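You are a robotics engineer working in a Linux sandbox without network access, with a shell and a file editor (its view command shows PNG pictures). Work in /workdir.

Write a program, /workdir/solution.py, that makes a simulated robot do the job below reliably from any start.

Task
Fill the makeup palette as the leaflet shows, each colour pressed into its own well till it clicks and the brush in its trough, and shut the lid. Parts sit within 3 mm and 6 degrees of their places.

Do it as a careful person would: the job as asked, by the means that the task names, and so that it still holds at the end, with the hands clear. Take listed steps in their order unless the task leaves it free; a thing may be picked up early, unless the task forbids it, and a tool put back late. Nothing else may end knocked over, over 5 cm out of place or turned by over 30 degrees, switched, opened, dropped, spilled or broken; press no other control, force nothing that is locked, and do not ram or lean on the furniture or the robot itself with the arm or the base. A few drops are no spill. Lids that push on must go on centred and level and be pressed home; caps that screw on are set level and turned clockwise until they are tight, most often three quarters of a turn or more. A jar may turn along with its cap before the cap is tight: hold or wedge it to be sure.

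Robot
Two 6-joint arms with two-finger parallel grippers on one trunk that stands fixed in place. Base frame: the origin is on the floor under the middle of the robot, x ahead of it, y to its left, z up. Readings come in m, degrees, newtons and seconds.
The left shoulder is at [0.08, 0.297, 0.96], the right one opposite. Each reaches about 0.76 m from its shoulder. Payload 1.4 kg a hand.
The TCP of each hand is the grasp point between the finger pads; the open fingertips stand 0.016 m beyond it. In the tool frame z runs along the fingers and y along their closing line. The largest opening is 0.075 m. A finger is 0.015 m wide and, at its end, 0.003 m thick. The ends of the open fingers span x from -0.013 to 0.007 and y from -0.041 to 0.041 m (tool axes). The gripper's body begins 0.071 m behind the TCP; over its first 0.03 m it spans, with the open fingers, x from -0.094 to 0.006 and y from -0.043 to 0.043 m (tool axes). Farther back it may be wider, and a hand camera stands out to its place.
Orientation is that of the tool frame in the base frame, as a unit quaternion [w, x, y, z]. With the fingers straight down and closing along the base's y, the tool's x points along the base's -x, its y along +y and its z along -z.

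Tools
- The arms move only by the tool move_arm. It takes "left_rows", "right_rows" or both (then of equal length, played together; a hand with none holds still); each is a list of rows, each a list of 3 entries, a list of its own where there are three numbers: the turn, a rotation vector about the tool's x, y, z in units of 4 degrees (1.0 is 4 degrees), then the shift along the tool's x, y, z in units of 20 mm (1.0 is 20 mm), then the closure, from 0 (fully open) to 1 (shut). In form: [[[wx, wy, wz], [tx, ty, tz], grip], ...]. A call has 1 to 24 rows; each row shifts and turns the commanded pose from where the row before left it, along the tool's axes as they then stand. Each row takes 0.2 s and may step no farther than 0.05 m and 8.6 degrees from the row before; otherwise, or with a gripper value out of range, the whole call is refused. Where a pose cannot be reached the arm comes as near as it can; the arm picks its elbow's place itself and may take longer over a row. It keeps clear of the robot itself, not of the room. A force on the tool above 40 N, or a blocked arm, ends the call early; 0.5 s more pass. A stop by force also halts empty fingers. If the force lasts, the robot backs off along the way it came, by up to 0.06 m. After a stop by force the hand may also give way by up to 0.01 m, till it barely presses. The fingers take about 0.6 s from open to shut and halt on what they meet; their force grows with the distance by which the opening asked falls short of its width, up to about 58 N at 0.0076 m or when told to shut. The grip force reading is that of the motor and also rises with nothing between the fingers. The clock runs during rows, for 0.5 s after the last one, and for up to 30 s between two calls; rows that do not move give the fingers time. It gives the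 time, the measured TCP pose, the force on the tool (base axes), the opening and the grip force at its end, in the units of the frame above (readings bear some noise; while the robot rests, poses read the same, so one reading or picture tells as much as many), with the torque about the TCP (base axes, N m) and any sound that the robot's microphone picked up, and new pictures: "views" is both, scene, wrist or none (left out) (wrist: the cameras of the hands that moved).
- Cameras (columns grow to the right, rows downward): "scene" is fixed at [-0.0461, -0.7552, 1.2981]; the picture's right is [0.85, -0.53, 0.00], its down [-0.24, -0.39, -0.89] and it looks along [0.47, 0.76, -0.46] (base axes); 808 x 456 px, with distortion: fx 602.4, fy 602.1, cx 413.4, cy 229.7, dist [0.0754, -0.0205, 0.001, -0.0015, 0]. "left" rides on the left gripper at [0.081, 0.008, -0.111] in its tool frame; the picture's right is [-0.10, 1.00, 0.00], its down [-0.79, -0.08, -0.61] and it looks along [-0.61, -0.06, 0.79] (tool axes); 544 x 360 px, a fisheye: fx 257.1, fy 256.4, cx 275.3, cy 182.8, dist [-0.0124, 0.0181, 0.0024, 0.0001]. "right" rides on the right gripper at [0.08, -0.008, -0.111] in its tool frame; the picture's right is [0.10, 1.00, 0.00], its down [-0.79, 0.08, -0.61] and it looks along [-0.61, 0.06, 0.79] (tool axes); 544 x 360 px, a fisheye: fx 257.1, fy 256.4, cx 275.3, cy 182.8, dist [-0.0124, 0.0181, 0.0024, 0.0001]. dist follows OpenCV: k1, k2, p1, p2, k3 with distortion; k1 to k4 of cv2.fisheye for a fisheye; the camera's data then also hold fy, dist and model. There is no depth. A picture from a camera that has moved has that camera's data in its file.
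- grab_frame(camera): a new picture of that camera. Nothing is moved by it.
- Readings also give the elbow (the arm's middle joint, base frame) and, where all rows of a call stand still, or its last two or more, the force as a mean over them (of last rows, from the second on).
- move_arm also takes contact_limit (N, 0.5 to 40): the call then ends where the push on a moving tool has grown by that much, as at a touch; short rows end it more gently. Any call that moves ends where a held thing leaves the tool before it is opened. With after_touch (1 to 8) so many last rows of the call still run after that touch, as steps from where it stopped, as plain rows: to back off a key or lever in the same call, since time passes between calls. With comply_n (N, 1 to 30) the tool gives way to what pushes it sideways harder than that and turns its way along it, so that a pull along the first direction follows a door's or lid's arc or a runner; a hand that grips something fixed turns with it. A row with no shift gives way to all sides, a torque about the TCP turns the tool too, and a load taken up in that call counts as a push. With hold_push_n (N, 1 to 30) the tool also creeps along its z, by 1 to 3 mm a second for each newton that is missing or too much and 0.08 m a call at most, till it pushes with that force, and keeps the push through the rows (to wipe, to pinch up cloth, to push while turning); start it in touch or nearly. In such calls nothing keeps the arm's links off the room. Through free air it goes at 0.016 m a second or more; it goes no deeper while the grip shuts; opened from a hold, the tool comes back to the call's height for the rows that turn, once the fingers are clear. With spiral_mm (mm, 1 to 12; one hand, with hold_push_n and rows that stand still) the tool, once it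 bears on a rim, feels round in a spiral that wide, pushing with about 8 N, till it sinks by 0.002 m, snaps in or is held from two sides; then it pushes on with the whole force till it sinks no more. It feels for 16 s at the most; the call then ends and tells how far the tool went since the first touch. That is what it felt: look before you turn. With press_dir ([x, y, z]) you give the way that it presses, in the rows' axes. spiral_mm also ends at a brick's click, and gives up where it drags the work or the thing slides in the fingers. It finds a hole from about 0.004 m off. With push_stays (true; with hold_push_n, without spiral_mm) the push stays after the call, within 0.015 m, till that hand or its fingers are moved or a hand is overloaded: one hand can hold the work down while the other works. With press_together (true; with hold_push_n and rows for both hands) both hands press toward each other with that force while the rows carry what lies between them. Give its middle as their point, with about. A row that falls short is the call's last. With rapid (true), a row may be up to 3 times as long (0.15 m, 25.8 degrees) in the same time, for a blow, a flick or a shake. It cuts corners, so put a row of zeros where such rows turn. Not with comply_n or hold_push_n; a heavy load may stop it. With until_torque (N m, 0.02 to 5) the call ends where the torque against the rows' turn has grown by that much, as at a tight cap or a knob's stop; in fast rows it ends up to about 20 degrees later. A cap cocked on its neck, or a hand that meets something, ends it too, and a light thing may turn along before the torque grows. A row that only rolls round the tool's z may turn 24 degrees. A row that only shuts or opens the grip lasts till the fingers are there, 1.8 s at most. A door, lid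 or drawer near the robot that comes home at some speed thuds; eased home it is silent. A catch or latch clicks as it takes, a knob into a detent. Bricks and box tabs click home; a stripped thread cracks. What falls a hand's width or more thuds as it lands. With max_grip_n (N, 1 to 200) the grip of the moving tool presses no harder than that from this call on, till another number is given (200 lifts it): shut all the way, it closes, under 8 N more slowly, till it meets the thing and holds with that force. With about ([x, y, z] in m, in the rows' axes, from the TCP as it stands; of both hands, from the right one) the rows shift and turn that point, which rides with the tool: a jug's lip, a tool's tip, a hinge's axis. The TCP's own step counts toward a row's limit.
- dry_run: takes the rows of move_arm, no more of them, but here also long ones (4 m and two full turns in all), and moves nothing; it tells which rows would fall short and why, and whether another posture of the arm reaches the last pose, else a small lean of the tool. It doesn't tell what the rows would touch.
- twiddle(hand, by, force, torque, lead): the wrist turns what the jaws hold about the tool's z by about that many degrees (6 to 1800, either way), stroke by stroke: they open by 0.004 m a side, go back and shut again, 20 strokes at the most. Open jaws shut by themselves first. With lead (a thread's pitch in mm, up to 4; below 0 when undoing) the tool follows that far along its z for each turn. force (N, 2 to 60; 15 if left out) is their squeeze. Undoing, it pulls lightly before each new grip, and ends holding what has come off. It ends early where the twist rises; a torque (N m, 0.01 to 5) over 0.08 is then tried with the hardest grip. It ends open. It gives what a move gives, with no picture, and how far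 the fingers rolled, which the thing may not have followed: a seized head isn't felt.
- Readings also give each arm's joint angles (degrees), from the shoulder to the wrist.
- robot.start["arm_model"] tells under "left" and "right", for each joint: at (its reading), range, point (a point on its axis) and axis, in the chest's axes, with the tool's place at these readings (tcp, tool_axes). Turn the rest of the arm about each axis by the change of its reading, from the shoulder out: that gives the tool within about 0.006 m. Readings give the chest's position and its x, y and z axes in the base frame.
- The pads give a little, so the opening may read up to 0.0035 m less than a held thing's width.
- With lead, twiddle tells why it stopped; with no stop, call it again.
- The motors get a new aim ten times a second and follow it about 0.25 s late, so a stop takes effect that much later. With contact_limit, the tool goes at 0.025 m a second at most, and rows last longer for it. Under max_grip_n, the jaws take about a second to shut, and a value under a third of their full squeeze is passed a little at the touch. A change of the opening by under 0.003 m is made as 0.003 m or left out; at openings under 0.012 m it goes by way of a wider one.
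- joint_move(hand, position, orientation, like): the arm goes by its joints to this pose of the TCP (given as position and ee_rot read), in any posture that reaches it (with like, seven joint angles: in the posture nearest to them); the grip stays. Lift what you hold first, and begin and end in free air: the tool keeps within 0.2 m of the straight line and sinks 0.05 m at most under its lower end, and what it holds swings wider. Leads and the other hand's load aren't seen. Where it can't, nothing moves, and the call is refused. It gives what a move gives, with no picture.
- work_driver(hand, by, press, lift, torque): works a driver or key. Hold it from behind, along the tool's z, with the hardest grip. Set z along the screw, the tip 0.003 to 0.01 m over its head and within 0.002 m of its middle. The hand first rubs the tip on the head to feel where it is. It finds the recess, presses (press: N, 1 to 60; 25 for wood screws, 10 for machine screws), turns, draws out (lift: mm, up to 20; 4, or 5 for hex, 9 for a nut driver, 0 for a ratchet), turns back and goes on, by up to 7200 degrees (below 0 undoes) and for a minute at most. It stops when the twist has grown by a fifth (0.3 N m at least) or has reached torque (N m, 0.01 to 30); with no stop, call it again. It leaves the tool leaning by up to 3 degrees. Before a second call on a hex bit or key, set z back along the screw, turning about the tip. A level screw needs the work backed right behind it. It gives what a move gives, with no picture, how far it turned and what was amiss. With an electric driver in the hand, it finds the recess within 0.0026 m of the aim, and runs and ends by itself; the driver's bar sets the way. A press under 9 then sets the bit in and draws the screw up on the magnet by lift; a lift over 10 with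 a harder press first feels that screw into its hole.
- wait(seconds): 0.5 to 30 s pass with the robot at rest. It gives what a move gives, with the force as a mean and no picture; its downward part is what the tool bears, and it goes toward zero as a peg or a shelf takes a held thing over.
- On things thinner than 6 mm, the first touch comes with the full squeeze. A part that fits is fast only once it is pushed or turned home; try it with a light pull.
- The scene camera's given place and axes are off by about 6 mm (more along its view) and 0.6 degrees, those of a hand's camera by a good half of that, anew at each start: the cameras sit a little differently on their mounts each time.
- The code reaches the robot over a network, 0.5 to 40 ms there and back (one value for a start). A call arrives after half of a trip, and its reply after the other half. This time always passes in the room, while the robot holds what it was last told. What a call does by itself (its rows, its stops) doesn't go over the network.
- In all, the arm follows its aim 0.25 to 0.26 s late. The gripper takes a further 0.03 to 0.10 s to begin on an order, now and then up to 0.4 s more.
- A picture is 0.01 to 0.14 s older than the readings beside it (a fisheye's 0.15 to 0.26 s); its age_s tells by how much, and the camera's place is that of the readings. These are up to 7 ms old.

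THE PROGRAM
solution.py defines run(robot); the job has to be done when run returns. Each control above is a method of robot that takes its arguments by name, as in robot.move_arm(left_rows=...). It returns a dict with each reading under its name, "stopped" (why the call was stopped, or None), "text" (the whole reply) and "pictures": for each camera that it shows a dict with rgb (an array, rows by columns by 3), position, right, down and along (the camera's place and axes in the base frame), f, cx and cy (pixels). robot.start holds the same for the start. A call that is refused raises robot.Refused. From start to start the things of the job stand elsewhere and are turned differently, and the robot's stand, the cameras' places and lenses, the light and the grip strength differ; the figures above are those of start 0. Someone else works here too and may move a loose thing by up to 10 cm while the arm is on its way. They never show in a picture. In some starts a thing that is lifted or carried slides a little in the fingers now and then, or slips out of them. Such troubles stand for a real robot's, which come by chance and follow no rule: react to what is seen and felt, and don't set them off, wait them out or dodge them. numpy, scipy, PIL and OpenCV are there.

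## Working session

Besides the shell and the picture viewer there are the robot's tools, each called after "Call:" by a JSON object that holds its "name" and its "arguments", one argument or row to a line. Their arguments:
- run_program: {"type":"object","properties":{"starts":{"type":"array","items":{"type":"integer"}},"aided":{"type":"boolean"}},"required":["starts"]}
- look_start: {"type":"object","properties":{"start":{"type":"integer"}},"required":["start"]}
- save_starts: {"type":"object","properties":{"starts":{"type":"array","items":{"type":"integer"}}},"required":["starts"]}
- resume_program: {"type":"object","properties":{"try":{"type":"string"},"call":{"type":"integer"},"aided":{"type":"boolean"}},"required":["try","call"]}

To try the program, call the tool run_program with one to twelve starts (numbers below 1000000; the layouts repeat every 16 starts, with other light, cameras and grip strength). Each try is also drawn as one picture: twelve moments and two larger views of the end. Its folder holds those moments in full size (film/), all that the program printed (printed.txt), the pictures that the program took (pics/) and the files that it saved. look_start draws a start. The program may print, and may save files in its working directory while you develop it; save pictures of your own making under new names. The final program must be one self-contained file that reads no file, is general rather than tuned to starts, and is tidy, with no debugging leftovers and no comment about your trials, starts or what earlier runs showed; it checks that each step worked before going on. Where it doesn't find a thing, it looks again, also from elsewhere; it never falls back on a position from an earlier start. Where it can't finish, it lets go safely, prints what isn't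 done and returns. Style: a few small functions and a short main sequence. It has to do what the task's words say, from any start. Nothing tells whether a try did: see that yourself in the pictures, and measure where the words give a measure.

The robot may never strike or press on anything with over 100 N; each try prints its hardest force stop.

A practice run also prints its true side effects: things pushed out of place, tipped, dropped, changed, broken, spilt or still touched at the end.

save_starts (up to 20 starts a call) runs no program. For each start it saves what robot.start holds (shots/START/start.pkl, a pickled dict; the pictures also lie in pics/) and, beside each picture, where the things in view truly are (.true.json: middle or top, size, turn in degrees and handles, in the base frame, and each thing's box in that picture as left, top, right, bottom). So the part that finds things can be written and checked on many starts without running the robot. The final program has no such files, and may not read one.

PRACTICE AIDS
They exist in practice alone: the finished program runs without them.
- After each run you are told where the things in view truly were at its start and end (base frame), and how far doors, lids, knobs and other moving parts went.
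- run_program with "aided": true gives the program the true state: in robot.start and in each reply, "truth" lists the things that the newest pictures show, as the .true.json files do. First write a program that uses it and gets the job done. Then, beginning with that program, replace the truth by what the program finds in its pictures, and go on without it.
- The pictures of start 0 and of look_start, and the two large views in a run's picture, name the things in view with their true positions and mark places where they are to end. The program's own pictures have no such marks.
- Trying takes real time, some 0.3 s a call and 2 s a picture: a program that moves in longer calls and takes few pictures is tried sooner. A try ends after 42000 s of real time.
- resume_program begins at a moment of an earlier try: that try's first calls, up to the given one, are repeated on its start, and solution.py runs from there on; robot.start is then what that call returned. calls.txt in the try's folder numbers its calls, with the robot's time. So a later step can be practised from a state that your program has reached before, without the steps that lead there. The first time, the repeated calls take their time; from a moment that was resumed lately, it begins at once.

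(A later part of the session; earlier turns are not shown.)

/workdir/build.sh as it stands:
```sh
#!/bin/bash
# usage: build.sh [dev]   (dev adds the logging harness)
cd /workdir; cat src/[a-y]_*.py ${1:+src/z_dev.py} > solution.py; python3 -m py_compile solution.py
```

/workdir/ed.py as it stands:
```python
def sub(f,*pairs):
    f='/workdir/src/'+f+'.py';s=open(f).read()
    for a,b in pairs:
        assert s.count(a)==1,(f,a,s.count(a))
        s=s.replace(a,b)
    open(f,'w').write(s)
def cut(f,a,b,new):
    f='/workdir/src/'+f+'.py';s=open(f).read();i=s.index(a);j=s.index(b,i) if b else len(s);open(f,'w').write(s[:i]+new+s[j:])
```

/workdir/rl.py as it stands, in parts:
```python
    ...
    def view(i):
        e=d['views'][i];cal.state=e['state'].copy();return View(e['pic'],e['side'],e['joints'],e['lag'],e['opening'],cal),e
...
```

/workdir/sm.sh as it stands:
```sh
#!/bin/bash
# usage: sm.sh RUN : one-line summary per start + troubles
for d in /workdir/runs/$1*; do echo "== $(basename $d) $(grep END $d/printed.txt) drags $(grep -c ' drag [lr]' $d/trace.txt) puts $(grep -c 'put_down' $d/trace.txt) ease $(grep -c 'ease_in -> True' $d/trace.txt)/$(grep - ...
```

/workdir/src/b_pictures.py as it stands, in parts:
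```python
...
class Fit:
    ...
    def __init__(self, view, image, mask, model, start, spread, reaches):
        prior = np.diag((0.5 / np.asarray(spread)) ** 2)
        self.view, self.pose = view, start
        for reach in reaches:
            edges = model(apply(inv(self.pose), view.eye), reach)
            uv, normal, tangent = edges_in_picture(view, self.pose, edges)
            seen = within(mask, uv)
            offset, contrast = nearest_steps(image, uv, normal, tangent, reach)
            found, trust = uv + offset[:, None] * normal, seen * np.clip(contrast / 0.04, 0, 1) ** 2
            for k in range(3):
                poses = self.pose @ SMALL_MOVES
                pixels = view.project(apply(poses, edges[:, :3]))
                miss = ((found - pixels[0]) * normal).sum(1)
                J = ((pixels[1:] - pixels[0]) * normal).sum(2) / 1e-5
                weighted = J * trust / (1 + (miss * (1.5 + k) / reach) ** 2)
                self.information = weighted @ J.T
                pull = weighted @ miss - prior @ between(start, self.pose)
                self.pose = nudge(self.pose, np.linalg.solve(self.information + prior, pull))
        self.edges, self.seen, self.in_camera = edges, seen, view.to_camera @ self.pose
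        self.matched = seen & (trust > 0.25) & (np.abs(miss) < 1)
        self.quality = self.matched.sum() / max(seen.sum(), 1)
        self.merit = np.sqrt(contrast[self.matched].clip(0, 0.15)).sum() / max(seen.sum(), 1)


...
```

```bash
cd /workdir; export OMP_NUM_THREADS=1 OPENBLAS_NUM_THREADS=1; cat > /tmp/e.py <<'E'
from ed import *
sub('b_pictures',('self.edges, self.seen, self.in_camera = edges, seen, view.to_camera @ self.pose','self.seen, self.in_camera = seen, view.to_camera @ self.pose'))
E
python /tmp/e.py; ./build.sh dev; python lint.py; cat src/f_room.py; sed -n 1,28p src/g_plan.py; sed -n 45,360p src/g_plan.py
```

```text
unused: {'hold', 'well_rim'}
unused attrs: set()
long lines: [] lines 2220
# ---------------------------------------------------------------- keeping clear of the room

def beads(a, b, count):
    """Spheres (x, y, z, radius) strung from a to b."""
    return np.linspace(a, b, count)


FINGER = np.vstack([beads((0.003, 0.0015, 0.013, 0.004), (0.003 + x / 5, 0.004, 0.0, 0.0065), 3) for x in (0, -0.06)] +
                   [beads((x / 3, 0.006, -0.012, 0.009), (x, 0.012, -0.058, 0.016), 4) for x in (-0.004, -0.042, -0.08)])
HAND = np.vstack([beads((x, -0.026, -0.088, 0.024), (x, 0.026, -0.088, 0.024), 3) for x in (-0.076, -0.044, -0.012)] +
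                 [beads((-0.044, 0, -0.12, 0.04), (-0.044, 0, -0.165, 0.04), 3), [(-0.08, 0, -0.166, 0.036)],
                  beads((0.01, 0, -0.125, 0.016), (0.06, 0, -0.125, 0.016), 3), [(0.083, 0, -0.114, 0.02)]])
WRIST = beads((0, 0, 0, 0.042), (0, 0, -0.074, 0.042), 3)
FOREARM = beads((0, 0, 0.03, 0.055), (0.22, 0, 0.06, 0.04), 6)
UPPER_ARM = beads((0, 0, 0.08, 0.05), (0, 0, 0.264, 0.055), 4)


def arm_spheres(side, q, opening):
    """Centres and radii of spheres that cover an arm."""
    frames, finger = links(side, q), FINGER + [0, opening / 2, 0, 0]
    parts = ((6, np.vstack([finger, finger * [1, -1, 1, 1], HAND])), (3, WRIST), (2, FOREARM), (1, UPPER_ARM))
    return np.concatenate([apply(frames[k], S[:, :3]) for k, S in parts], -2), np.concatenate([S[:, 3] for _, S in parts])


def box(T, low, high):
    """Pose of the middle and half size of a box given by two corners in the frame T."""
    low, high = np.array(low, float), np.array(high, float)
    return T @ frame(p=(low + high) / 2), (high - low) / 2


def clearance(centres, radii, boxes):
    """Least distance between the spheres of each posture and the boxes, up to 0.05 m."""
    least = np.full(len(centres), 0.05)
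    low, high = centres.min(0, initial=9) - radii[:, None], centres.max(0, initial=-9) + radii[:, None]
    for T, half in boxes:
        reach = np.abs(T[:3, :3]) @ half + 0.05
        near = ((low < T[:3, 3] + reach) & (high > T[:3, 3] - reach)).all(1)
        if near.any():
            outside = np.maximum(np.abs((centres[:, near] - T[:3, 3]) @ T[:3, :3]) - half, 0)
            least = np.minimum(least, (np.sqrt(np.einsum("...i,...i", outside, outside)) - radii[near]).min(1))
    return least


def lid_frame(palette, angle):
    """Frame on the hinge with y out along the lid and z away from its outer face."""
    return palette @ shift(0, *HINGE) @ spin(0, -angle) @ spin(2, np.pi)


def lid_box(palette, angle):
    return box(lid_frame(palette, angle), (-0.122, 0, -0.002), (0.122, LID_LENGTH + 0.006, LID_THICKNESS))


def lid_bars(palette, angle):
    """The frame around the lid's clear pane."""
    T = lid_frame(palette, angle)
    return [box(T, (x - 0.008, 0, -0.001), (x + 0.008, LID_LENGTH, 0.016)) for x in (-0.115, 0.115)] + \
        [box(T, (-0.12, y - 0.009, -0.001), (0.12, y + 0.009, 0.016)) for y in (LID_LENGTH - 0.008, 0.007)]


def palette_box(palette):
    return box(palette, (*np.negative(PALETTE_HALF), 0), (*PALETTE_HALF, WELL_FLOOR + HEIGHT))


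def thing_box(shape, pose):
    hx, hy = HALF[shape]
    return box(pose, (-hx, -hy, 0), (hx, hy, HEIGHT))


def thing_spheres(shape):
    return beads((-0.048, 0, 0.0065, 0.009), (0.048, 0, 0.0065, 0.009), 7) if shape == "brush" else \
        np.array([[x, y, 0.0065, 0.009] for x in (-0.008, 0.008) for y in (-0.008, 0.008)])


ROBOT_BASE = [box(np.eye(4), (-0.3, -0.42, TABLE), (0.161, 0.42, 0.857))] + \
             [box(shift(0.06, y), (-0.05, -0.05, 0), (0.05, 0.05, 0.93)) for y in (0.3, -0.3)]
TABLE_TOP = box(np.eye(4), (0, -1, 0), (2, 1, TABLE))
PARKED = {side: shift(0.24, SHOULDER[side][1], 1.0) @ DOWN for side in SIDES}


class Thing:
    """A pan or the brush. It is seated once it lies in its well and fast once it has been pressed home.

    While it may be lying on the palette, fallen holds the place where it fell. sides are the arms that can get it.
    failed and jammed weigh against the grips that have been tried for taking it and for setting it in."""

    def __init__(self, shape, pose, colour):
        self.shape, self.pose, self.colour = shape, pose, colour
        self.seated, self.fast, self.lost, self.fallen, self.sides = False, False, False, None, SIDES
        self.failed, self.jammed = (np.zeros((len(SIDES), ways, len(TILTS))) for ways in (len(GRIPS[shape]), 1))

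    def move_to(self, pose):
        """Of the poses that look the same as this one, take the one that is turned least."""
        change = heading(pose) - heading(self.pose)
        period = {"square": np.pi / 2, "round": 1e-6, "brush": 2 * np.pi}[self.shape]
        self.pose, self.lost, self.fallen = pose @ spin(2, wrap(change, period) - change), False, None

    def fall(self, pose):
        self.pose, self.seated, self.lost, self.fallen = levelled(pose), False, True, levelled(pose)[:3, 3]


class Scene:
    """What stands where. things[k] is the one that belongs in well k."""

    def __init__(self, calibration, arms):
        self.calibration, self.arms, self.rng = calibration, arms, np.random.default_rng(0)
        self.things, self.leaflet, self.table_hue, self.lid, self.palette_lost = [], None, {}, LID_OPEN, True
        self.ground, self.failed_ribs = np.array([[0.3, -0.3], [0.3, 0.26], [0.5, 0]], np.float32), []

    @property
    def empty(self):
        return [k for k in range(len(WELLS)) if not (self.things and self.things[k].seated)]

    @property
    def open_wells(self):
        return [k for k in range(len(WELLS)) if not (self.things and self.things[k].fast)]

    @property
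    def palette(self):
        return self.calibration.palette()

    def loose(self, but=None):
        away = [but] + [arm.load for arm in self.arms.values()]
        return [thing for thing in self.things if not thing.seated and thing not in away]

    def loose_boxes(self, but):
        return [thing_box(thing.shape, thing.pose) for thing in self.loose(but)]

    def seated_boxes(self):
        return [thing_box(thing.shape, self.palette @ seat(k)) for k, thing in enumerate(self.things) if thing.seated]

    def map_ground(self):
        """Only the area among the things is taken to be table."""
        points = [apply(thing.pose, corners(thing.shape)) for thing in self.things]
        points += [apply(self.palette, box_corners(*PALETTE_HALF, 0, 0)), apply(self.leaflet, LEAFLET_FOOT)]
        self.ground = cv2.convexHull(np.vstack(points)[:, :2].astype(np.float32))[:, 0]

    def inland(self, points):
        return min(cv2.pointPolygonTest(self.ground, (float(x), float(y)), True) for x, y, _ in points)

    def furniture(self, side):
        """The robot, the leaflet, and whatever may stand beside the table."""
        other = PARKED[SIDES[side == "left"]][1, 3]
        right, left = min(self.ground[:, 1].min() - 0.15, -0.5), max(self.ground[:, 1].max() + 0.09, 0.38)
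        boxes = [box(shift(y=other), (0, -0.07, 0.97), (0.34, 0.07, 1.4)),
                 box(shift(y=left), (0, 0, 0), (1, 1, 2)), box(shift(y=right), (0, -1, 0), (1, 0, 2))]
        return boxes + ROBOT_BASE + ([] if self.leaflet is None else [leaflet_box(self.leaflet)])

    def at_palette(self, side, palette):
        """What a hand that works in the palette has to keep clear of, and what only its fingers may meet."""
        return self.furniture(side) + [lid_box(palette, self.lid)] * int(self.lid > 0.3), [palette_box(palette)]

    def obstacles(self, side, palette, but=None):
        return self.furniture(side) + [lid_box(palette, self.lid), palette_box(palette)] + \
            self.loose_boxes(but)


def leaflet_box(leaflet):
    return box(leaflet, (-LEAFLET_HALF[0] - 0.005, -LEAFLET_HALF[1], -0.03), (*np.add(LEAFLET_HALF, 0.005), 0.005))


# ---------------------------------------------------------------- choosing grips
# A cost is near 0 for an easy pose, near 1 for an awkward one and infinite for one that can't be had.

TILTS = rad([-25, -20, -15, -5, 5, 12, 19, 26, 33, 39, 44, 48, 51])
TURNS = {shape: spin(2, np.arange(n) * 2 * np.pi / n) for shape, n in (("square", 4), ("round", 16), ("brush", 2))}
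GRIPS = {**TURNS, "square": spin(2, rad([way + askew for askew in (0, 22.5, 45, 67.5) for way in (0, 90, 180, 270)]))}
SPAN, ASKEW_SPAN = {"square": 0.048, "round": 0.048, "brush": 0.034}, 0.007
WAYS = [(1, 1), (1, -1), (-1, 1), (-1, -1)]
GRIP_HEIGHT, HOVER = 0.007, 0.05
PAD = np.array([0.0015, 0, 0.012])


def hold(tilt):
    """Tool pose for gripping a thing, in the thing's frame."""
    T = pointing(0, tilt) @ frame(p=-PAD)
    return shift(z=GRIP_HEIGHT - apply(T, [(x, 0, TIP[2]) for x in (-0.001, 0.007)])[:, 2].min()) @ T


HOLDS = np.array([hold(tilt) for tilt in TILTS])
TILT_COST = ((TILTS - rad(14)) / rad(40)) ** 2
STEEP_COST = ((TILTS - TILTS.clip(rad(-5), rad(35))) / rad(14)) ** 2


def backed(T, distance=HOVER):
    """The pose drawn up and back along the fingers."""
    return frame(p=distance * unit(2 * UP - T[..., :3, 2])) @ T


    centres, radii = arm_spheres(side, inverse(side, poses[able]), opening)
    finger = np.arange(len(radii)) < 2 * len(FINGER)
    free = np.minimum(clearance(centres[:, finger], radii[finger], boxes) + 0.003,
                      clearance(centres[:, ~finger], radii[~finger], [TABLE_TOP, *boxes, *touched]))
    near = centres[:, :2 * len(FINGER) + len(HAND), 0].min(1) < 0.25
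    as_read = clearance(*arm_spheres(side, q[able][near], opening), ROBOT_BASE)  # the robot's own guard goes by this
    free[near] = np.minimum(free[near], 0.7 * as_read + 0.0025)
    distance[able] = free
    return room, distance


def strain(*arguments):
    """Cost of tool poses; takes what margins takes."""
    room, free = margins(*arguments)
    cost = 1.5 * np.maximum(1 - room / rad(22), 0) ** 2 + np.maximum(1 - free / 0.025, 0) ** 2
    return np.where(free > 0.006, cost, np.inf)


def worst(scene, side, stages, *surroundings):
    """Cost of moves, each given by a few poses that it passes; stages holds one stack of poses for each."""
    stages = np.broadcast_arrays(*stages)
    cost = np.zeros(stages[0].shape[:-2])
    for poses in stages:
        left = np.isfinite(cost)
        if left.any():
            cost[left] = np.maximum(cost[left], strain(scene, side, poses[left], *surroundings))
    return cost


def grip_costs(scene, thing, pose, palette, askew=False):
    """Cost of taking or leaving a thing at a pose, by side, turn and tilt; high where the hand's camera can't see it.

    A grip askew is only good for putting the thing by."""
    G, squarely = pose @ GRIPS[thing.shape][:, None] @ HOLDS, len(TURNS[thing.shape])
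    cost = np.full((len(SIDES),) + G.shape[:2], np.inf)
    for i, side in enumerate(SIDES):
        boxes = scene.obstacles(side, palette, thing)
        cost[i, :squarely] = worst(scene, side, [G[:squarely], backed(G[:squarely])], SPAN[thing.shape], boxes)
        if askew:
            cost[i, squarely:] = 1 + worst(scene, side, [G[squarely:], backed(G[squarely:])],
                                           SPAN[thing.shape] + ASKEW_SPAN, boxes)
        eyes = (backed(G) @ scene.calibration.mount(side))[..., :3, 3]
        cost[i] += 2 * blocked(eyes, pose[:3, 3] - eyes, [ROBOT_BASE[0], *lid_bars(palette, scene.lid)], 1)
    return cost + TILT_COST


def taking_costs(scene, thing, palette, askew=False):
    return grip_costs(scene, thing, thing.pose, palette, askew) + 0.15 * thing.failed


def taking_cost(scene, thing, palette):
    cost = taking_costs(scene, thing, palette).min()
    return cost if cost < 1.5 else taking_costs(scene, thing, palette, True).min()


def well_costs(scene, side, k, palette, holds=HOLDS):
    """Cost of setting a thing into well k, by turn, hold and leading corner."""
    shape, room = SHAPES[k], (0.04, *scene.at_palette(side, palette))
    W = well_frame(palette, k) @ TURNS[shape][:, None]
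    level = worst(scene, side, [shift(z=-0.005) @ W @ holds, backed(W @ holds, HOVER - 0.012)], *room)
    cost, able = np.full(level.shape + (len(WAYS),), np.inf), np.isfinite(level)
    for i, way in enumerate(WAYS):
        push = W[..., :3, :3] @ unit(np.r_[way, 0.0])
        leaning = (shift(z=-0.003) @ W @ tipped(shape, way) @ holds)[able]
        outward = push @ unit(W[0, 0, :3, 3] - SHOULDER[side]) + np.zeros_like(level)
        cost[able, i] = np.maximum(level[able], strain(scene, side, leaning, *room)) + 0.3 * outward[able].clip(0)
        if shape == "brush":
            cost[(push @ palette[:3, 1] > 0)[:, 0], :, i] = np.inf
    return cost


def setting_costs(scene, k, palette):
    costs = [well_costs(scene, side, k, palette).min(-1) + (0 if side in scene.things[k].sides else np.inf)
             for side in SIDES]
    return TILT_COST + STEEP_COST + scene.things[k].jammed + costs


def match(shape, taking, leaving):
    """Cost, side, turn at the start, turn at the end and tilt of the best carry. Only a pan may be left turned."""
    cost = taking[:, :, None] + leaving[:, None, :len(TURNS[shape])]
    if shape == "brush":
        cost[:, [0, 1], [1, 0]] = np.inf
    side, *rest = np.unravel_index(cost.argmin(), cost.shape)
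    return cost.min(), SIDES[side], *rest


# ---------------------------------------------------------------- putting things by

def free_spots(scene, thing, palettes):
    """Poses on the table that leave the fingers room beside the other things and the palette at any of its poses."""
    boxes = scene.loose_boxes(thing) + [leaflet_box(scene.leaflet), *ROBOT_BASE]
    boxes += [box(P, (-0.12, -0.072, 0), (0.12, 0.13, 0.02)) for P in palettes]
    yaws = {"square": (-30, 0, 30), "round": (0,), "brush": range(0, 360, 30)}[thing.shape]
    spots = np.array([lying(x, y, rad(yaw)) for x in np.arange(0.24, 0.66, 0.025)
                      for y in np.arange(-0.45, 0.45, 0.025) for yaw in yaws])
    S = thing_spheres(thing.shape)
    spots = spots[clearance(apply(spots, S[:, :3]), S[:, 3], boxes) > 0.03]
    return [T for T in spots if scene.inland(apply(T, S[:, :3])) > 0.005]


def plan_relay(scene, k, palettes):
    """Cost, spot and carry for putting thing k by, so that it can go into its well at the palette's last pose.

    It may have to go on by way of up to two more spots."""
    def onward(there):
        return min(match(thing.shape, there, leaving)[0], HOPELESS + min(there.min(), 2))
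    thing, best = scene.things[k], (np.inf, None, None)
    taking, leaving = taking_costs(scene, thing, palettes[0], True), setting_costs(scene, k, palettes[-1])
    spots = scene.rng.permutation(free_spots(scene, thing, palettes) if np.isfinite(taking.min()) else [])[:120]
    later = [grip_costs(scene, thing, spot, palettes[-1]) for spot in spots]
    for _ in range(2):
        leaving = np.min([leaving] + [there[:, :leaving.shape[1]] + 1 + onward(there) for there in later], 0)
    for spot, there in sorted(zip(spots, later), key=lambda pair: onward(pair[1])):
        exact, way = onward(there), 0.5 * gap(spot, thing.pose)
        if taking.min() + exact + way >= best[0]:
            continue
        carry = match(thing.shape, taking, there if len(palettes) == 1 else grip_costs(scene, thing, spot, palettes[0]))
        if carry[0] + exact + way < best[0]:
            astray = [grip_costs(scene, thing, frame(p=d) @ spot, palettes[-1]) for d in circle(0.008, 0, 4)[:, :3]]
            cost = carry[0] + min(onward(np.max(astray, 0)), exact + 1) + way
            best = min(best, (cost, spot, carry), key=lambda plan: plan[0])
    return best


HOPELESS = 6


def plan_rescue(scene, thing):
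    """Side and tool pose for taking a thing off the palette; the fingers stay above any seated pan in their way."""
    turned = thing.pose @ GRIPS[thing.shape]
    path = beads((0, -0.033, 0, 0.007), (0, 0.033, 0, 0.007), 8)
    crowded = clearance(apply(turned, path[:, :3]), path[:, 3], scene.seated_boxes()) < 0
    tips = np.where(crowded, WELL_FLOOR + HEIGHT, PALETTE_TOP) + 0.0015
    G = (frame(p=np.outer(tips - PALETTE_TOP - GRIP_HEIGHT, UP)) @ turned)[:, None] @ HOLDS
    cost = [worst(scene, side, [G, backed(G)], SPAN[thing.shape] + ASKEW_SPAN, *scene.at_palette(side, scene.palette))
            for side in SIDES] + TILT_COST + 0.5 * thing.failed + crowded[:, None]
    cost[:, len(TURNS[thing.shape]):] += 0.4
    if not np.isfinite(cost.min()):
        raise Trouble("a fallen thing is out of reach")
    side, way, tilt = np.unravel_index(cost.argmin(), cost.shape)
    thing.failed[side, way] += 1
    return SIDES[side], G[way, tilt]


# ---------------------------------------------------------------- shutting the lid

LID_ARC = rad([100, 80, 55, 30, 8])
LID_SPOT = np.array([0, 0.136, 0.013])


def stances(side, point):
    """Tool axes from which to work at a point, and their cost."""
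    yaw, tilt = rad(list(itertools.product(range(-90, 91, 30), (-15, 0, 12, 22, 32, 40, 46)))).T
    toward = np.arctan2(*(point - SHOULDER[side])[1::-1])
    return pointing(toward + yaw, tilt), ((tilt - rad(12)) / rad(40)) ** 2 + 0.1 * yaw ** 2


def tip_at(point, axes):
    return frame(p=point) @ axes @ frame(p=-TIP)


def plan_press(scene, side, point):
    """Cost and pose for pressing hard on a point with shut fingers; it counts how far the hand has to go."""
    axes, cost = stances(side, point)
    G = tip_at(point, axes)
    cost += worst(scene, side, [G, backed(G, 0.03)], 0, *scene.at_palette(side, scene.palette))
    for force in (15, 32):
        q = scene.calibration.joints(side, G)
        q += give(side, q, -force * UP)
        cost[(joint_room(q) < rad(1)) | (clearance(*arm_spheres(side, q, 0), ROBOT_BASE) < 0.01)] += 3
    cost += 0.3 * np.linalg.norm(G - scene.arms[side].pose, axis=(1, 2))
    return cost.min(), G[cost.argmin()]


def plan_closing(scene, palette):
    """Cost, side, first pose and point on the lid for hooking shut fingers over the lid and drawing it down."""
    best, lid = (np.inf,), lid_frame(palette, scene.lid)
    slim = box(lid, (-0.12, 0, 0), (0.12, LID_LENGTH, 0.012))
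    spots = LID_SPOT + np.array([(x, 0, 0) for x in (-0.103, 0, 0.103)])[:, None, None]
    behind = np.array([(0, 0, z) for z in (0.018, 0.028, 0.04)])[:, None]
    for side in SIDES:
        axes, cost = stances(side, palette[:3, 3])
        first = tip_at(apply(lid, spots + behind), axes)
        cost = 0.5 * cost + 3 * behind[..., 2] + 0.5 * worst(
            scene, side, [first, backed(first, 0.02), backed(first, 0.04)], 0, scene.furniture(side) + [slim])
        along = np.zeros(cost.shape)
        for angle in LID_ARC:
            left, lids = np.isfinite(cost + along), [lid_box(palette, max(angle - ahead, 0)) for ahead in (0, 0.25)]
            poses = tip_at(apply(lid_frame(palette, angle), spots + 0 * behind), axes)[left]
            along[left] = np.maximum(along[left], strain(scene, side, poses, 0, scene.furniture(side), lids))
        i = np.unravel_index((cost + along).argmin(), cost.shape)
        best = min(best, ((cost + along)[i], side, first[i], spots[i[0], 0, 0]), key=lambda plan: plan[0])
    return best


# ---------------------------------------------------------------- moving the palette

def handles(scene):
    """Frames, on the palette, of the ribs that can be pinched: between empty wells, and beside the trough."""
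    empty = [np.array(WELLS[k]) for k in range(12) if not scene.things[k].seated]
    pairs = [(a, b) for a, b in itertools.permutations(empty, 2) if np.linalg.norm(a - b) < 0.05]
    pairs += [pair for y in (-0.03, 0.02) for pair in itertools.permutations(np.array([[0.093, y], [0.139, y]]))]
    return np.array([lying(*(a + b) / 2, np.arctan2(*(b - a)[::-1]) + np.pi / 2, WELL_FLOOR - GRIP_HEIGHT)
                     for a, b in pairs])


def sweep(start, goal):
    return [blend(start, goal, f) for f in np.linspace(0, 1, 7)]


def in_the_way(scene, palettes):
    """Wells of the loose things that the palette would come near."""
    def room(thing, poses):
        S = thing_spheres(thing.shape)
        return clearance(apply(thing.pose, S[:, :3])[None], S[:, 3], [palette_box(P) for P in poses])[0]
    return [k for k, thing in enumerate(scene.things)
            if not thing.seated and room(thing, palettes[1:]) < min(0.02, room(thing, palettes[:1]) - 0.003)]


def lid_in_front(palette):
    """Cost of the lid standing between the robot and the wells."""
    return 3 * max(-palette[0, 1] - 0.1, 0)


def outlook(scene, palette, cleared, limit):
    """Cost of all the steps left with the palette at this pose, the next one counting most; given up at limit."""
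    todo = [k for k, thing in enumerate(scene.things) if not thing.seated]
    total, later = 0.3 * len(todo) * lid_in_front(palette), 0.5 if len(todo) > LAST_STEPS else 1.5
    for k in todo:
        thing, weight = scene.things[k], 3 if k == todo[0] else later
        if total < limit and (k == todo[0] or k in (3, 4, 8, 11, 12)):
            total += weight * min(setting_costs(scene, k, palette).min(), HOPELESS)
        if total < limit and k not in cleared:
            total += (3 if k == todo[0] else 0.5) * min(taking_cost(scene, thing, palette), HOPELESS)
    if total < limit:
        total += later * min(plan_closing(scene, palette)[0], HOPELESS)
    return total


LAST_STEPS = 5


def worth_dragging(scene, k):
    """Whether step k is hard with the palette where it is; near the end, while there are still ribs to take, any step."""
    thing, late = scene.things[k], len(WELLS) - k <= LAST_STEPS
    costs = [setting_costs(scene, j, scene.palette).min() for j in range(k, len(WELLS) if late else k + 1)]
    costs += [taking_cost(scene, thing, scene.palette) - 1, lid_in_front(scene.palette)]
    return max(costs + ([plan_closing(scene, scene.palette)[0]] if late else [])) > 1.1


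def twist_cost(palettes, ribs):
    """Cost of the twist that the table's friction puts on a pinch; a leaning finger bears much less of it."""
    x, y, levers = ribs[..., 0, 3], ribs[..., 1, 3] - BALANCE, []
    for a, b in (palettes[:2], palettes[-2:]):
        dx, dy, *_, yaw = between(a @ shift(y=BALANCE), b @ shift(y=BALANCE))
        levers.append((GYRATION ** 2 * yaw - x * dy + y * dx) / np.linalg.norm([dx, dy, GYRATION * yaw]))
    return (np.abs(levers).max(0) / np.where(TILTS[3:] < rad(15), 0.11, 0.062)) ** 4


BALANCE, GYRATION = 0.02, 0.09


def plan_drag(scene):
    """Palette poses, side and hold of the drag that helps most, with the things to clear first; None if none helps."""
    start, ribs = scene.palette, handles(scene)[:, None] @ HOLDS[3:]
    rib_cost = TILT_COST[3:] + 4 * np.linalg.norm(ribs[..., :2, 3], axis=-1)
    rib_cost += sum(3 * (gap(ribs, rib) < 0.018) for rib in scene.failed_ribs)
    first = [worst(scene, side, [start @ ribs, backed(start @ ribs)], RIB_SPAN, *scene.at_palette(side, start))
             for side in SIDES]
    taking = [np.inf if thing.seated else taking_cost(scene, thing, start) for thing in scene.things]
    best, plan, centre = outlook(scene, start, (), np.inf) - 1, None, start
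    for n in range(DRAG_TRIES):
        scale = 1 if n < 0.7 * DRAG_TRIES else 0.25
        dx, dy, yaw = scene.rng.normal(0, scale, 3) * [0.08, 0.11, 0.7] * scene.rng.uniform(0.4, 1)
        goal = shift(dx, dy) @ (start if scale == 1 else centre) @ spin(2, yaw)
        palettes = sweep(start, goal)
        if not stands_clear(scene, palettes):
            continue
        cleared = in_the_way(scene, palettes)
        cost = sum(0.7 + 0.5 * taking[k] for k in cleared) + 2 * gap(start, goal) + 0.3 * abs(between(start, goal)[5])
        if cost >= best:
            continue
        pulls = np.array(first)
        for i, side in enumerate(SIDES):
            for P in palettes[::-2][:3]:
                left = np.isfinite(pulls[i])
                along = strain(scene, side, P @ ribs[left], RIB_SPAN, *scene.at_palette(side, P))
                pulls[i][left] = np.maximum(pulls[i][left], along)
        pulls += rib_cost + twist_cost(palettes, ribs)
        cost += 0.5 * pulls.min()
        cost += outlook(scene, goal, cleared, best - cost)
        if cost < best:
            side, *rib = np.unravel_index(pulls.argmin(), pulls.shape)
            best, plan, centre = cost, (palettes, SIDES[side], ribs[tuple(rib)], cleared), goal
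    return plan


DRAG_TRIES, RIB_SPAN = 500, 0.043


def stands_clear(scene, palettes):
    """Whether the palette ends on the table and, with its lid, comes no nearer to the leaflet than is safe."""
    rim = beads((-0.12, 0, 0, 0.01), (0.12, 0, 0, 0.01), 5)

    def room(P):
        rails = [P @ shift(y=-0.072)] + [lid_frame(P, scene.lid) @ shift(y=r) for r in (0, 0.08, LID_LENGTH)]
        return clearance(apply(np.array(rails), rim[:, :3]), rim[:, 3], [leaflet_box(scene.leaflet), *ROBOT_BASE]).min()
    return scene.inland(apply(palettes[-1], box_corners(*PALETTE_HALF, 0, 0))) > -0.02 and \
        min(room(P) for P in palettes[1:]) >= min(0.03, room(palettes[0]))
```

Call:
{"name": "run_program", "arguments": {
  "starts": [223,239,229,231,234,237]
}}

```text
start 223: the program ran to its end; ended at 1247 s after 838 calls; force stops 0; side effects: none; picture: runs/035_start223/film.png
truly, at the start (base frame, m): makeup palette middle [0.578, 0.027, 0.746], turned 179.0 degrees; palette brush middle [0.489, -0.172, 0.746], turned -60.0 degrees; eye shadow pan middle [0.37, 0.063, 0.746], turned 0.0 degrees; eye shadow pan middle [0.309, 0.098, 0.746], turned 25.0 degrees; eye shadow pan middle [0.447, 0.392, 0.746], turned -95.0 degrees; eye shadow pan middle [0.366, 0.19, 0.746], turned 119.0 degrees; eye shadow pan middle [0.483, 0.287, 0.746], turned 145.0 degrees; eye shadow pan middle [0.419, 0.032, 0.746], turned -5.0 degrees; eye shadow pan middle [0.393, 0.254, 0.746], turned -5.0 degrees; eye shadow pan middle [0.486, 0.158, 0.746], turned -45.0 degrees; blush pan middle [0.676, -0.098, 0.746], turned -140.0 degrees; blush pan middle [0.317, -0.121, 0.746], turned -145.0 degrees; blush pan middle [0.32, -0.331, 0.746], turned 87.0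 degrees; blush pan middle [0.312, 0.036, 0.746], turned 170.0 degrees; palette lid middle [0.576, -0.092, 0.814], turned to 118.0 degrees (shut 0.0, open 118.0); palette leaflet middle [0.652, 0.34, 0.873], turned -84.0 degrees
truly, at the end (base frame, m): makeup palette middle [0.459, 0.06, 0.746], turned 126.0 degrees; palette brush middle [0.405, 0.138, 0.752], turned -145.0 degrees; eye shadow pan middle [0.476, -0.041, 0.753], turned -145.0 degrees; eye shadow pan middle [0.449, -0.004, 0.753], turned -144.0 degrees; eye shadow pan middle [0.423, 0.034, 0.753], turned 36.0 degrees; eye shadow pan middle [0.396, 0.071, 0.753], turned -54.0 degrees; eye shadow pan middle [0.512, -0.015, 0.753], turned -54.0 degrees; eye shadow pan middle [0.485, 0.022, 0.753], turned -54.0 degrees; eye shadow pan middle [0.458, 0.059, 0.753], turned -144.0 degrees; eye shadow pan middle [0.432, 0.097, 0.753], turned 126.0 degrees; blush pan middle [0.549, 0.011, 0.752], turned 99.0 degrees; blush pan middle [0.522, 0.048, 0.752], turned 116.0 degrees; blush pan middle [0.495, 0.086, 0.752], turned 31.0 degrees; blush pan middle [0.468, 0.123, 0.752], turned 16.0 degrees; door lever middle [0.139, 0.622, 1.021], turned to -0.0 degrees (shut 0.0, open 40.0); palette lid middle [0.46, 0.061, 0.762], turned to -0.0 degrees (shut 0.0, open 118.0)
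truly, parts that move: palette lid turns from 0 (shut) to 118 (open) degrees: 118 at the start, -0 to 118 on the way, -0 at the end; door lever turns from 0 (shut) to 40 (open) degrees: -0 at the start, -0 to -0 on the way, -0 at the end
END t 1247.0 calls 838 empty [] lid 0

start 239: the program ran to its end; ended at 1175 s after 802 calls; force stops 0; side effects: none; picture: runs/035_start239/film.png
truly, at the start (base frame, m): makeup palette middle [0.578, 0.026, 0.746], turned 179.0 degrees; palette brush middle [0.489, -0.173, 0.746], turned -60.0 degrees; eye shadow pan middle [0.37, 0.063, 0.746], turned 0.0 degrees; eye shadow pan middle [0.309, 0.098, 0.746], turned 25.0 degrees; eye shadow pan middle [0.448, 0.392, 0.746], turned -95.0 degrees; eye shadow pan middle [0.366, 0.19, 0.746], turned 119.0 degrees; eye shadow pan middle [0.483, 0.287, 0.746], turned 145.0 degrees; eye shadow pan middle [0.419, 0.032, 0.746], turned -5.0 degrees; eye shadow pan middle [0.393, 0.254, 0.746], turned -5.0 degrees; eye shadow pan middle [0.486, 0.157, 0.746], turned -45.0 degrees; blush pan middle [0.676, -0.099, 0.746], turned -140.0 degrees; blush pan middle [0.317, -0.121, 0.746], turned -145.0 degrees; blush pan middle [0.32, -0.331, 0.746], turned 87.0 degrees; blush pan middle [0.312, 0.036, 0.746], turned 170.0 degrees; palette lid middle [0.576, -0.093, 0.814], turned to 118.0 degrees (shut 0.0, open 118.0); palette leaflet middle [0.652, 0.34, 0.873], turned -84.0 degrees
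truly, at the end (base frame, m): makeup palette middle [0.399, 0.041, 0.746], turned 177.0 degrees; palette brush middle [0.305, 0.048, 0.752], turned -93.0 degrees; eye shadow pan middle [0.489, -0.008, 0.753], turned -3.0 degrees; eye shadow pan middle [0.443, -0.006, 0.753], turned -3.0 degrees; eye shadow pan middle [0.397, -0.004, 0.753], turned 87.0 degrees; eye shadow pan middle [0.351, -0.002, 0.753], turned -3.0 degrees; eye shadow pan middle [0.491, 0.036, 0.753], turned -2.0 degrees; eye shadow pan middle [0.445, 0.038, 0.753], turned -93.0 degrees; eye shadow pan middle [0.399, 0.04, 0.753], turned -93.0 degrees; eye shadow pan middle [0.353, 0.042, 0.753], turned 177.0 degrees; blush pan middle [0.493, 0.081, 0.752], turned 151.0 degrees; blush pan middle [0.447, 0.083, 0.752], turned -126.0 degrees; blush pan middle [0.401, 0.085, 0.752], turned 110.0 degrees; blush pan middle [0.356, 0.087, 0.752], turned 30.0 degrees; palette lid middle [0.399, 0.042, 0.762], turned to -0.0 degrees (shut 0.0, open 118.0); palette leaflet middle [0.652, 0.34, 0.873], turned -84.0 degrees
truly, parts that move: palette lid turns from 0 (shut) to 118 (open) degrees: 118 at the start, -0 to 118 on the way, -0 at the end; door lever turns from 0 (shut) to 40 (open) degrees: -0 at the start, -0 to -0 on the way, -0 at the end
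END t 1175.2 calls 802 empty [] lid 0

start 229: the program ran to its end; ended at 1483 s after 1049 calls; force stops 0; side effects: none; picture: runs/035_start229/film.png
truly, at the start (base frame, m): makeup palette middle [0.638, -0.053, 0.746], turned 71.0 degrees; palette brush middle [0.676, -0.26, 0.746], turned -151.0 degrees; eye shadow pan middle [0.518, 0.138, 0.746], turned -134.0 degrees; eye shadow pan middle [0.49, 0.279, 0.746], turned -163.0 degrees; eye shadow pan middle [0.622, 0.38, 0.746], turned 137.0 degrees; eye shadow pan middle [0.448, 0.123, 0.746], turned -91.0 degrees; eye shadow pan middle [0.567, 0.258, 0.746], turned -109.0 degrees; eye shadow pan middle [0.521, 0.443, 0.746], turned -137.0 degrees; eye shadow pan middle [0.437, 0.366, 0.746], turned -155.0 degrees; eye shadow pan middle [0.573, 0.313, 0.746], turned -87.0 degrees; blush pan middle [0.464, 0.035, 0.746], turned -19.0 degrees; blush pan middle [0.411, -0.157, 0.746], turned 63.0 degrees; blush pan middle [0.539, -0.354, 0.746], turned -25.0 degrees; blush pan middle [0.483, -0.268, 0.746], turned 171.0 degrees; palette lid middle [0.525, -0.015, 0.814], turned to 118.0 degrees (shut 0.0, open 118.0)
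truly, at the end (base frame, m): makeup palette middle [0.525, -0.079, 0.746], turned -33.0 degrees; palette brush middle [0.604, -0.131, 0.752], turned 57.0 degrees; eye shadow pan middle [0.472, 0.009, 0.753], turned -123.0 degrees; eye shadow pan middle [0.511, -0.016, 0.753], turned -123.0 degrees; eye shadow pan middle [0.549, -0.041, 0.753], turned 147.0 degrees; eye shadow pan middle [0.588, -0.066, 0.753], turned -123.0 degrees; eye shadow pan middle [0.448, -0.028, 0.753], turned 147.0 degrees; eye shadow pan middle [0.487, -0.053, 0.753], turned 147.0 degrees; eye shadow pan middle [0.525, -0.078, 0.753], turned -123.0 degrees; eye shadow pan middle [0.564, -0.103, 0.753], turned -123.0 degrees; blush pan middle [0.424, -0.066, 0.752], turned 106.0 degrees; blush pan middle [0.462, -0.091, 0.752], turned 168.0 degrees; blush pan middle [0.501, -0.116, 0.752], turned 35.0 degrees; blush pan middle [0.539, -0.141, 0.752], turned 159.0 degrees; door middle [-0.05, 0.622, 0.999], turned to 0.0 degrees (shut 0.0, open 100.0); palette lid middle [0.524, -0.08, 0.762], turned to -0.0 degrees (shut 0.0, open 118.0)
truly, parts that move: palette lid turns from 0 (shut) to 118 (open) degrees: 118 at the start, -0 to 118 on the way, -0 at the end; door turns from 0 (shut) to 100 (open) degrees: 0 at the start, 0 to 0 on the way, 0 at the end; door lever turns from 0 (shut) to 40 (open) degrees: -0 at the start, -0 to -0 on the way, -0 at the end
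END t 1482.6 calls 1049 empty [] lid 0

start 231: the program ran to its end; ended at 1016 s after 747 calls; force stops 0; side effects: none; picture: runs/035_start231/film.png
truly, at the start (base frame, m): makeup palette middle [0.578, -0.129, 0.746], turned -93.0 degrees; palette brush middle [0.493, -0.335, 0.746], turned -162.0 degrees; eye shadow pan middle [0.451, 0.215, 0.746], turned -31.0 degrees; eye shadow pan middle [0.464, -0.119, 0.746], turned 171.0 degrees; eye shadow pan middle [0.572, 0.15, 0.746], turned 142.0 degrees; eye shadow pan middle [0.534, 0.236, 0.746], turned -37.0 degrees; eye shadow pan middle [0.429, -0.173, 0.746], turned -83.0 degrees; eye shadow pan middle [0.409, -0.273, 0.746], turned -73.0 degrees; eye shadow pan middle [0.514, 0.09, 0.746], turned 68.0 degrees; eye shadow pan middle [0.45, -0.03, 0.746], turned -51.0 degrees; blush pan middle [0.417, -0.429, 0.746], turned -132.0 degrees; blush pan middle [0.717, -0.373, 0.746], turned 126.0 degrees; blush pan middle [0.462, -0.264, 0.746], turned -169.0 degrees; blush pan middle [0.615, -0.323, 0.746], turned -11.0 degrees; door lever middle [0.239, 0.472, 1.021], turned to -0.0 degrees (shut 0.0, open 40.0); palette lid middle [0.697, -0.134, 0.814], turned to 118.0 degrees (shut 0.0, open 118.0)
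truly, at the end (base frame, m): makeup palette middle [0.527, -0.162, 0.746], turned -51.0 degrees; palette brush middle [0.585, -0.237, 0.752], turned 39.0 degrees; eye shadow pan middle [0.505, -0.062, 0.753], turned -141.0 degrees; eye shadow pan middle [0.534, -0.098, 0.753], turned 129.0 degrees; eye shadow pan middle [0.562, -0.134, 0.753], turned 129.0 degrees; eye shadow pan middle [0.591, -0.17, 0.753], turned -51.0 degrees; eye shadow pan middle [0.47, -0.089, 0.753], turned -51.0 degrees; eye shadow pan middle [0.499, -0.125, 0.753], turned -51.0 degrees; eye shadow pan middle [0.528, -0.161, 0.753], turned 39.0 degrees; eye shadow pan middle [0.557, -0.197, 0.753], turned -51.0 degrees; blush pan middle [0.435, -0.118, 0.752], turned -104.0 degrees; blush pan middle [0.464, -0.153, 0.752], turned 162.0 degrees; blush pan middle [0.493, -0.189, 0.752], turned -176.0 degrees; blush pan middle [0.522, -0.225, 0.752], turned 27.0 degrees; door lever middle [0.239, 0.472, 1.021], turned to -0.0 degrees (shut 0.0, open 40.0); door middle [-0.05, 0.472, 0.999], turned to 0.0 degrees (shut 0.0, open 100.0)
truly, parts that move: door lever turns from 0 (shut) to 40 (open) degrees: -0 at the start, -0 to -0 on the way, -0 at the end; palette lid turns from 0 (shut) to 118 (open) degrees: 118 at the start, -0 to 118 on the way, -0 at the end; door turns from 0 (shut) to 100 (open) degrees: 0 at the start, 0 to 0 on the way, 0 at the end
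END t 1015.7 calls 747 empty [] lid 0

start 234: the program ran to its end; ended at 1019 s after 711 calls; force stops 0; side effects: none; picture: runs/035_start234/film.png
truly, at the start (base frame, m): makeup palette middle [0.393, -0.142, 0.746], turned 176.0 degrees; palette brush middle [0.405, -0.362, 0.746], turned -61.0 degrees; eye shadow pan middle [0.316, 0.024, 0.746], turned 147.0 degrees; eye shadow pan middle [0.276, 0.236, 0.746], turned 145.0 degrees; eye shadow pan middle [0.358, 0.134, 0.746], turned -73.0 degrees; eye shadow pan middle [0.293, 0.113, 0.746], turned 120.0 degrees; eye shadow pan middle [0.443, -0.021, 0.746], turned -51.0 degrees; eye shadow pan middle [0.45, 0.178, 0.746], turned -91.0 degrees; eye shadow pan middle [0.206, 0.041, 0.746], turned -62.0 degrees; eye shadow pan middle [0.296, 0.308, 0.746], turned -10.0 degrees; blush pan middle [0.252, -0.424, 0.746], turned 50.0 degrees; blush pan middle [0.42, -0.27, 0.746], turned 67.0 degrees; blush pan middle [0.221, -0.166, 0.746], turned -6.0 degrees; blush pan middle [0.25, -0.291, 0.746], turned 132.0 degrees; palette lid middle [0.385, -0.261, 0.814], turned to 118.0 degrees (shut 0.0, open 118.0); palette leaflet middle [0.584, 0.255, 0.873], turned -90.0 degrees
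truly, at the end (base frame, m): makeup palette middle [0.371, -0.064, 0.746], turned 172.0 degrees; palette brush middle [0.279, -0.05, 0.752], turned -98.0 degrees; eye shadow pan middle [0.456, -0.121, 0.753], turned 82.0 degrees; eye shadow pan middle [0.411, -0.114, 0.753], turned -99.0 degrees; eye shadow pan middle [0.365, -0.108, 0.753], turned -97.0 degrees; eye shadow pan middle [0.32, -0.102, 0.753], turned 83.0 degrees; eye shadow pan middle [0.462, -0.077, 0.753], turned -98.0 degrees; eye shadow pan middle [0.417, -0.071, 0.753], turned -8.0 degrees; eye shadow pan middle [0.371, -0.065, 0.753], turned -98.0 degrees; eye shadow pan middle [0.325, -0.059, 0.753], turned 173.0 degrees; blush pan middle [0.468, -0.032, 0.752], turned -45.0 degrees; blush pan middle [0.423, -0.026, 0.752], turned -46.0 degrees; blush pan middle [0.377, -0.02, 0.752], turned 118.0 degrees; blush pan middle [0.331, -0.014, 0.752], turned 8.0 degrees; palette lid middle [0.371, -0.063, 0.762], turned to -0.0 degrees (shut 0.0, open 118.0); palette leaflet middle [0.584, 0.255, 0.873], turned -90.0 degrees
truly, parts that move: palette lid turns from 0 (shut) to 118 (open) degrees: 118 at the start, -0 to 118 on the way, -0 at the end; door lever turns from 0 (shut) to 40 (open) degrees: -0 at the start, -0 to -0 on the way, -0 at the end
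END t 1019.5 calls 711 empty [] lid 0

start 237: the program ran to its end; ended at 1569 s after 1128 calls; force stops 1, the hardest at 40 N; side effects: none; picture: runs/035_start237/film.png
truly, at the start (base frame, m): makeup palette middle [0.589, -0.081, 0.746], turned -161.0 degrees; palette brush middle [0.529, -0.248, 0.746], turned -171.0 degrees; eye shadow pan middle [0.45, 0.28, 0.746], turned 117.0 degrees; eye shadow pan middle [0.491, 0.112, 0.746], turned -80.0 degrees; eye shadow pan middle [0.578, 0.309, 0.746], turned -150.0 degrees; eye shadow pan middle [0.524, 0.24, 0.746], turned -1.0 degrees; eye shadow pan middle [0.483, 0.378, 0.746], turned -38.0 degrees; eye shadow pan middle [0.379, 0.151, 0.746], turned 85.0 degrees; eye shadow pan middle [0.58, 0.158, 0.746], turned -12.0 degrees; eye shadow pan middle [0.366, 0.29, 0.746], turned -163.0 degrees; blush pan middle [0.479, -0.325, 0.746], turned 4.0 degrees; blush pan middle [0.579, 0.105, 0.746], turned -51.0 degrees; blush pan middle [0.389, -0.301, 0.746], turned -113.0 degrees; blush pan middle [0.332, 0.0, 0.746], turned 118.0 degrees; palette lid middle [0.628, -0.194, 0.814], turned to 118.0 degrees (shut 0.0, open 118.0); door lever middle [0.189, 0.572, 1.021], turned to -0.0 degrees (shut 0.0, open 40.0)
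truly, at the end (base frame, m): makeup palette middle [0.494, -0.026, 0.746], turned 176.0 degrees; palette brush middle [0.4, -0.017, 0.752], turned -94.0 degrees; eye shadow pan middle [0.583, -0.078, 0.753], turned -4.0 degrees; eye shadow pan middle [0.537, -0.074, 0.753], turned -94.0 degrees; eye shadow pan middle [0.491, -0.071, 0.753], turned 176.0 degrees; eye shadow pan middle [0.445, -0.067, 0.753], turned -94.0 degrees; eye shadow pan middle [0.586, -0.034, 0.753], turned -94.0 degrees; eye shadow pan middle [0.54, -0.03, 0.753], turned -5.0 degrees; eye shadow pan middle [0.494, -0.027, 0.753], turned -4.0 degrees; eye shadow pan middle [0.449, -0.023, 0.753], turned 176.0 degrees; blush pan middle [0.589, 0.011, 0.752], turned 52.0 degrees; blush pan middle [0.544, 0.015, 0.752], turned -36.0 degrees; blush pan middle [0.498, 0.018, 0.752], turned -70.0 degrees; blush pan middle [0.452, 0.021, 0.752], turned -19.0 degrees; door lever middle [0.189, 0.572, 1.021], turned to -0.0 degrees (shut 0.0, open 40.0); door middle [-0.1, 0.572, 0.999], turned to 0.0 degrees (shut 0.0, open 100.0)
truly, parts that move: palette lid turns from 0 (shut) to 118 (open) degrees: 118 at the start, 0 to 118 on the way, -0 at the end; door lever turns from 0 (shut) to 40 (open) degrees: -0 at the start, -0 to -0 on the way, -0 at the end; door turns from 0 (shut) to 100 (open) degrees: 0 at the start, 0 to 0 on the way, 0 at the end
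END t 1569.3 calls 1128 empty [] lid 0
```

```bash
cd /workdir; ./sm.sh 035 130 8; ls runs/035_start237; grep -n -B22 -A14 '\*\* .*[fF]orce' runs/035_start237/trace.txt | cut -c1-170 | head -70
```

```text
== 035_start223 END t 1247.0 calls 838 empty [] lid 0 drags 4 puts 7 ease 13/13
1247.0 838 !! The palette is filled and shut.
== 035_start229 END t 1482.6 calls 1049 empty [] lid 0 drags 2 puts 12 ease 13/17
 550.5 369 !! Trouble: the thing doesn't go into its well
 871.0 606 !! Trouble: the thing has moved
1482.6 1049 !! The palette is filled and shut.
== 035_start231 END t 1015.7 calls 747 empty [] lid 0 drags 1 puts 5 ease 13/13
 171.0 114 !! Trouble: the grip has missed
 178.0 118 !! Trouble: the thing has moved
1015.7 747 !! The palette is filled and shut.
== 035_start234 END t 1019.5 calls 711 empty [] lid 0 drags 1 puts 4 ease 13/13
 216.1 142 !! Trouble: the palette has moved
 420.7 296 !! Trouble: the thing has moved
1019.5 711 !! The palette is filled and shut.
== 035_start237 END t 1569.3 calls 1128 empty [] lid 0 drags 2 puts 7 ease 14/20
  91.8  48 !! Trouble: stopped in row 1 (right hand): the force on the tool passed its limit at 40 N (the readings are from after 
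 651.1 442 !! Trouble: a thing doesn't sit right in its well
 696.0 467 !! Trouble: the thing has moved
 707.3 471 !! Trouble: the thing has moved
1219.9 868 !! Trouble: the fingers are at the wrong height
1316.8 949 !! Trouble: the thing doesn't go into its well
1569.3 1128 !! The palette is filled and shut.
== 035_start239 END t 1175.2 calls 802 empty [] lid 0 drags 2 puts 7 ease 13/13
 268.2 163 !! Trouble: the thing has moved
 520.1 334 !! Trouble: the thing has moved
1175.2 802 !! The palette is filled and shut.
calls.txt
film
film.png
log.pkl
pics
printed.txt
solution.py
trace.txt
13-  18.0  13   route -> left 3 [ 240.  300. 1000.] yaw 0 tilt 0
14-  21.7  15   route -> right 2 [ 242.3 -268.1  980. ] yaw 0 tilt 6
15-  23.6  17   look -> #5 right
16-  23.6  17   route -> right 2 [ 444.3 -278.   980. ] yaw 0 tilt -12
17-  26.7  19   look -> #6 right
18-  26.7  19   route -> right 2 [ 436.8 -244.8  980. ] yaw 50 tilt -15
19-  29.8  21   look -> #7 right
20-  29.8  21   route -> right 2 [426.4 -81.7 980. ] yaw 25 tilt -12
21-  32.8  23   look -> #8 right
22-  32.8  23   route -> right 2 [259.5 -55.1 980. ] yaw 20 tilt 3
23-  35.5  25   look -> #9 right
24-  35.5  25  find_things
25-  35.5  25  find_things -> (0.452,0.283,28) (0.495,0.114,9) (0.580,0.313,30) (0.527,0.244,-2) (0.485,0.382,53) (0.381,0.152,-5) (0.584,0.161,79) (0.367,0.294,15) (0.48
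26-  35.5  25 plan_drag -> ('(0.452,-0.066,-152)', 'right', []) cpu 24
27-  35.5  25 drag right (0.594,-0.081,-161) (0.452,-0.066,-152)
28-  66.5  26  route -> right 2 [ 590.8 -105.3  812.9] yaw 19 tilt -26
29-  70.5  28  look -> #10 right
30-  70.5  28  check_palette -> True surprise 2.01
31-  73.0  30  settle -> [-0.6 -0.1  0.3]
32-  78.0  35  touch -> 10.00 err [0.8 2.1 0.1] F 5.50
33-  79.1  36  pinch -> 14.40 [604.  -99.3 747.9]
34-  84.3  41  pinch -> 14.40 [590.2 -98.3 747.5]
35:  89.3  46  ** stopped in row 1 (right hand): the force on the tool passed its limit at 40 N (the readings are from after the stop); the commanded pose is now the meas
36-  91.8  48 !! Trouble: stopped in row 1 (right hand): the force on the tool passed its limit at 40 N (the readings are from after the stop); the commanded pose is now 
37-  94.1  50 tour
38-  94.1  50  route -> right 2 [ 240. -300. 1000.] yaw 0 tilt 0
39-  98.4  52  route -> left 2 [240.6 278.6 980. ] yaw 0 tilt 6
40- 100.3  54  look -> #11 left
41- 100.3  54  route -> left 2 [442.4 273.5 980. ] yaw 0 tilt -12
42- 103.2  56  look -> #12 left
43- 103.2  56  route -> left 2 [437.8 244.  980. ] yaw -50 tilt -15
44- 106.4  58  look -> #13 left
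45- 106.4  58  route -> left 2 [428.9  77.4 980. ] yaw -25 tilt -12
46- 109.3  60  look -> #14 left
47- 109.3  60  route -> left 2 [252.5  60.8 980. ] yaw -20 tilt 3
48- 112.3  62  look -> #15 left
49- 112.3  62  route -> left 3 [ 240.  300. 1000.] yaw 0 tilt 0
```

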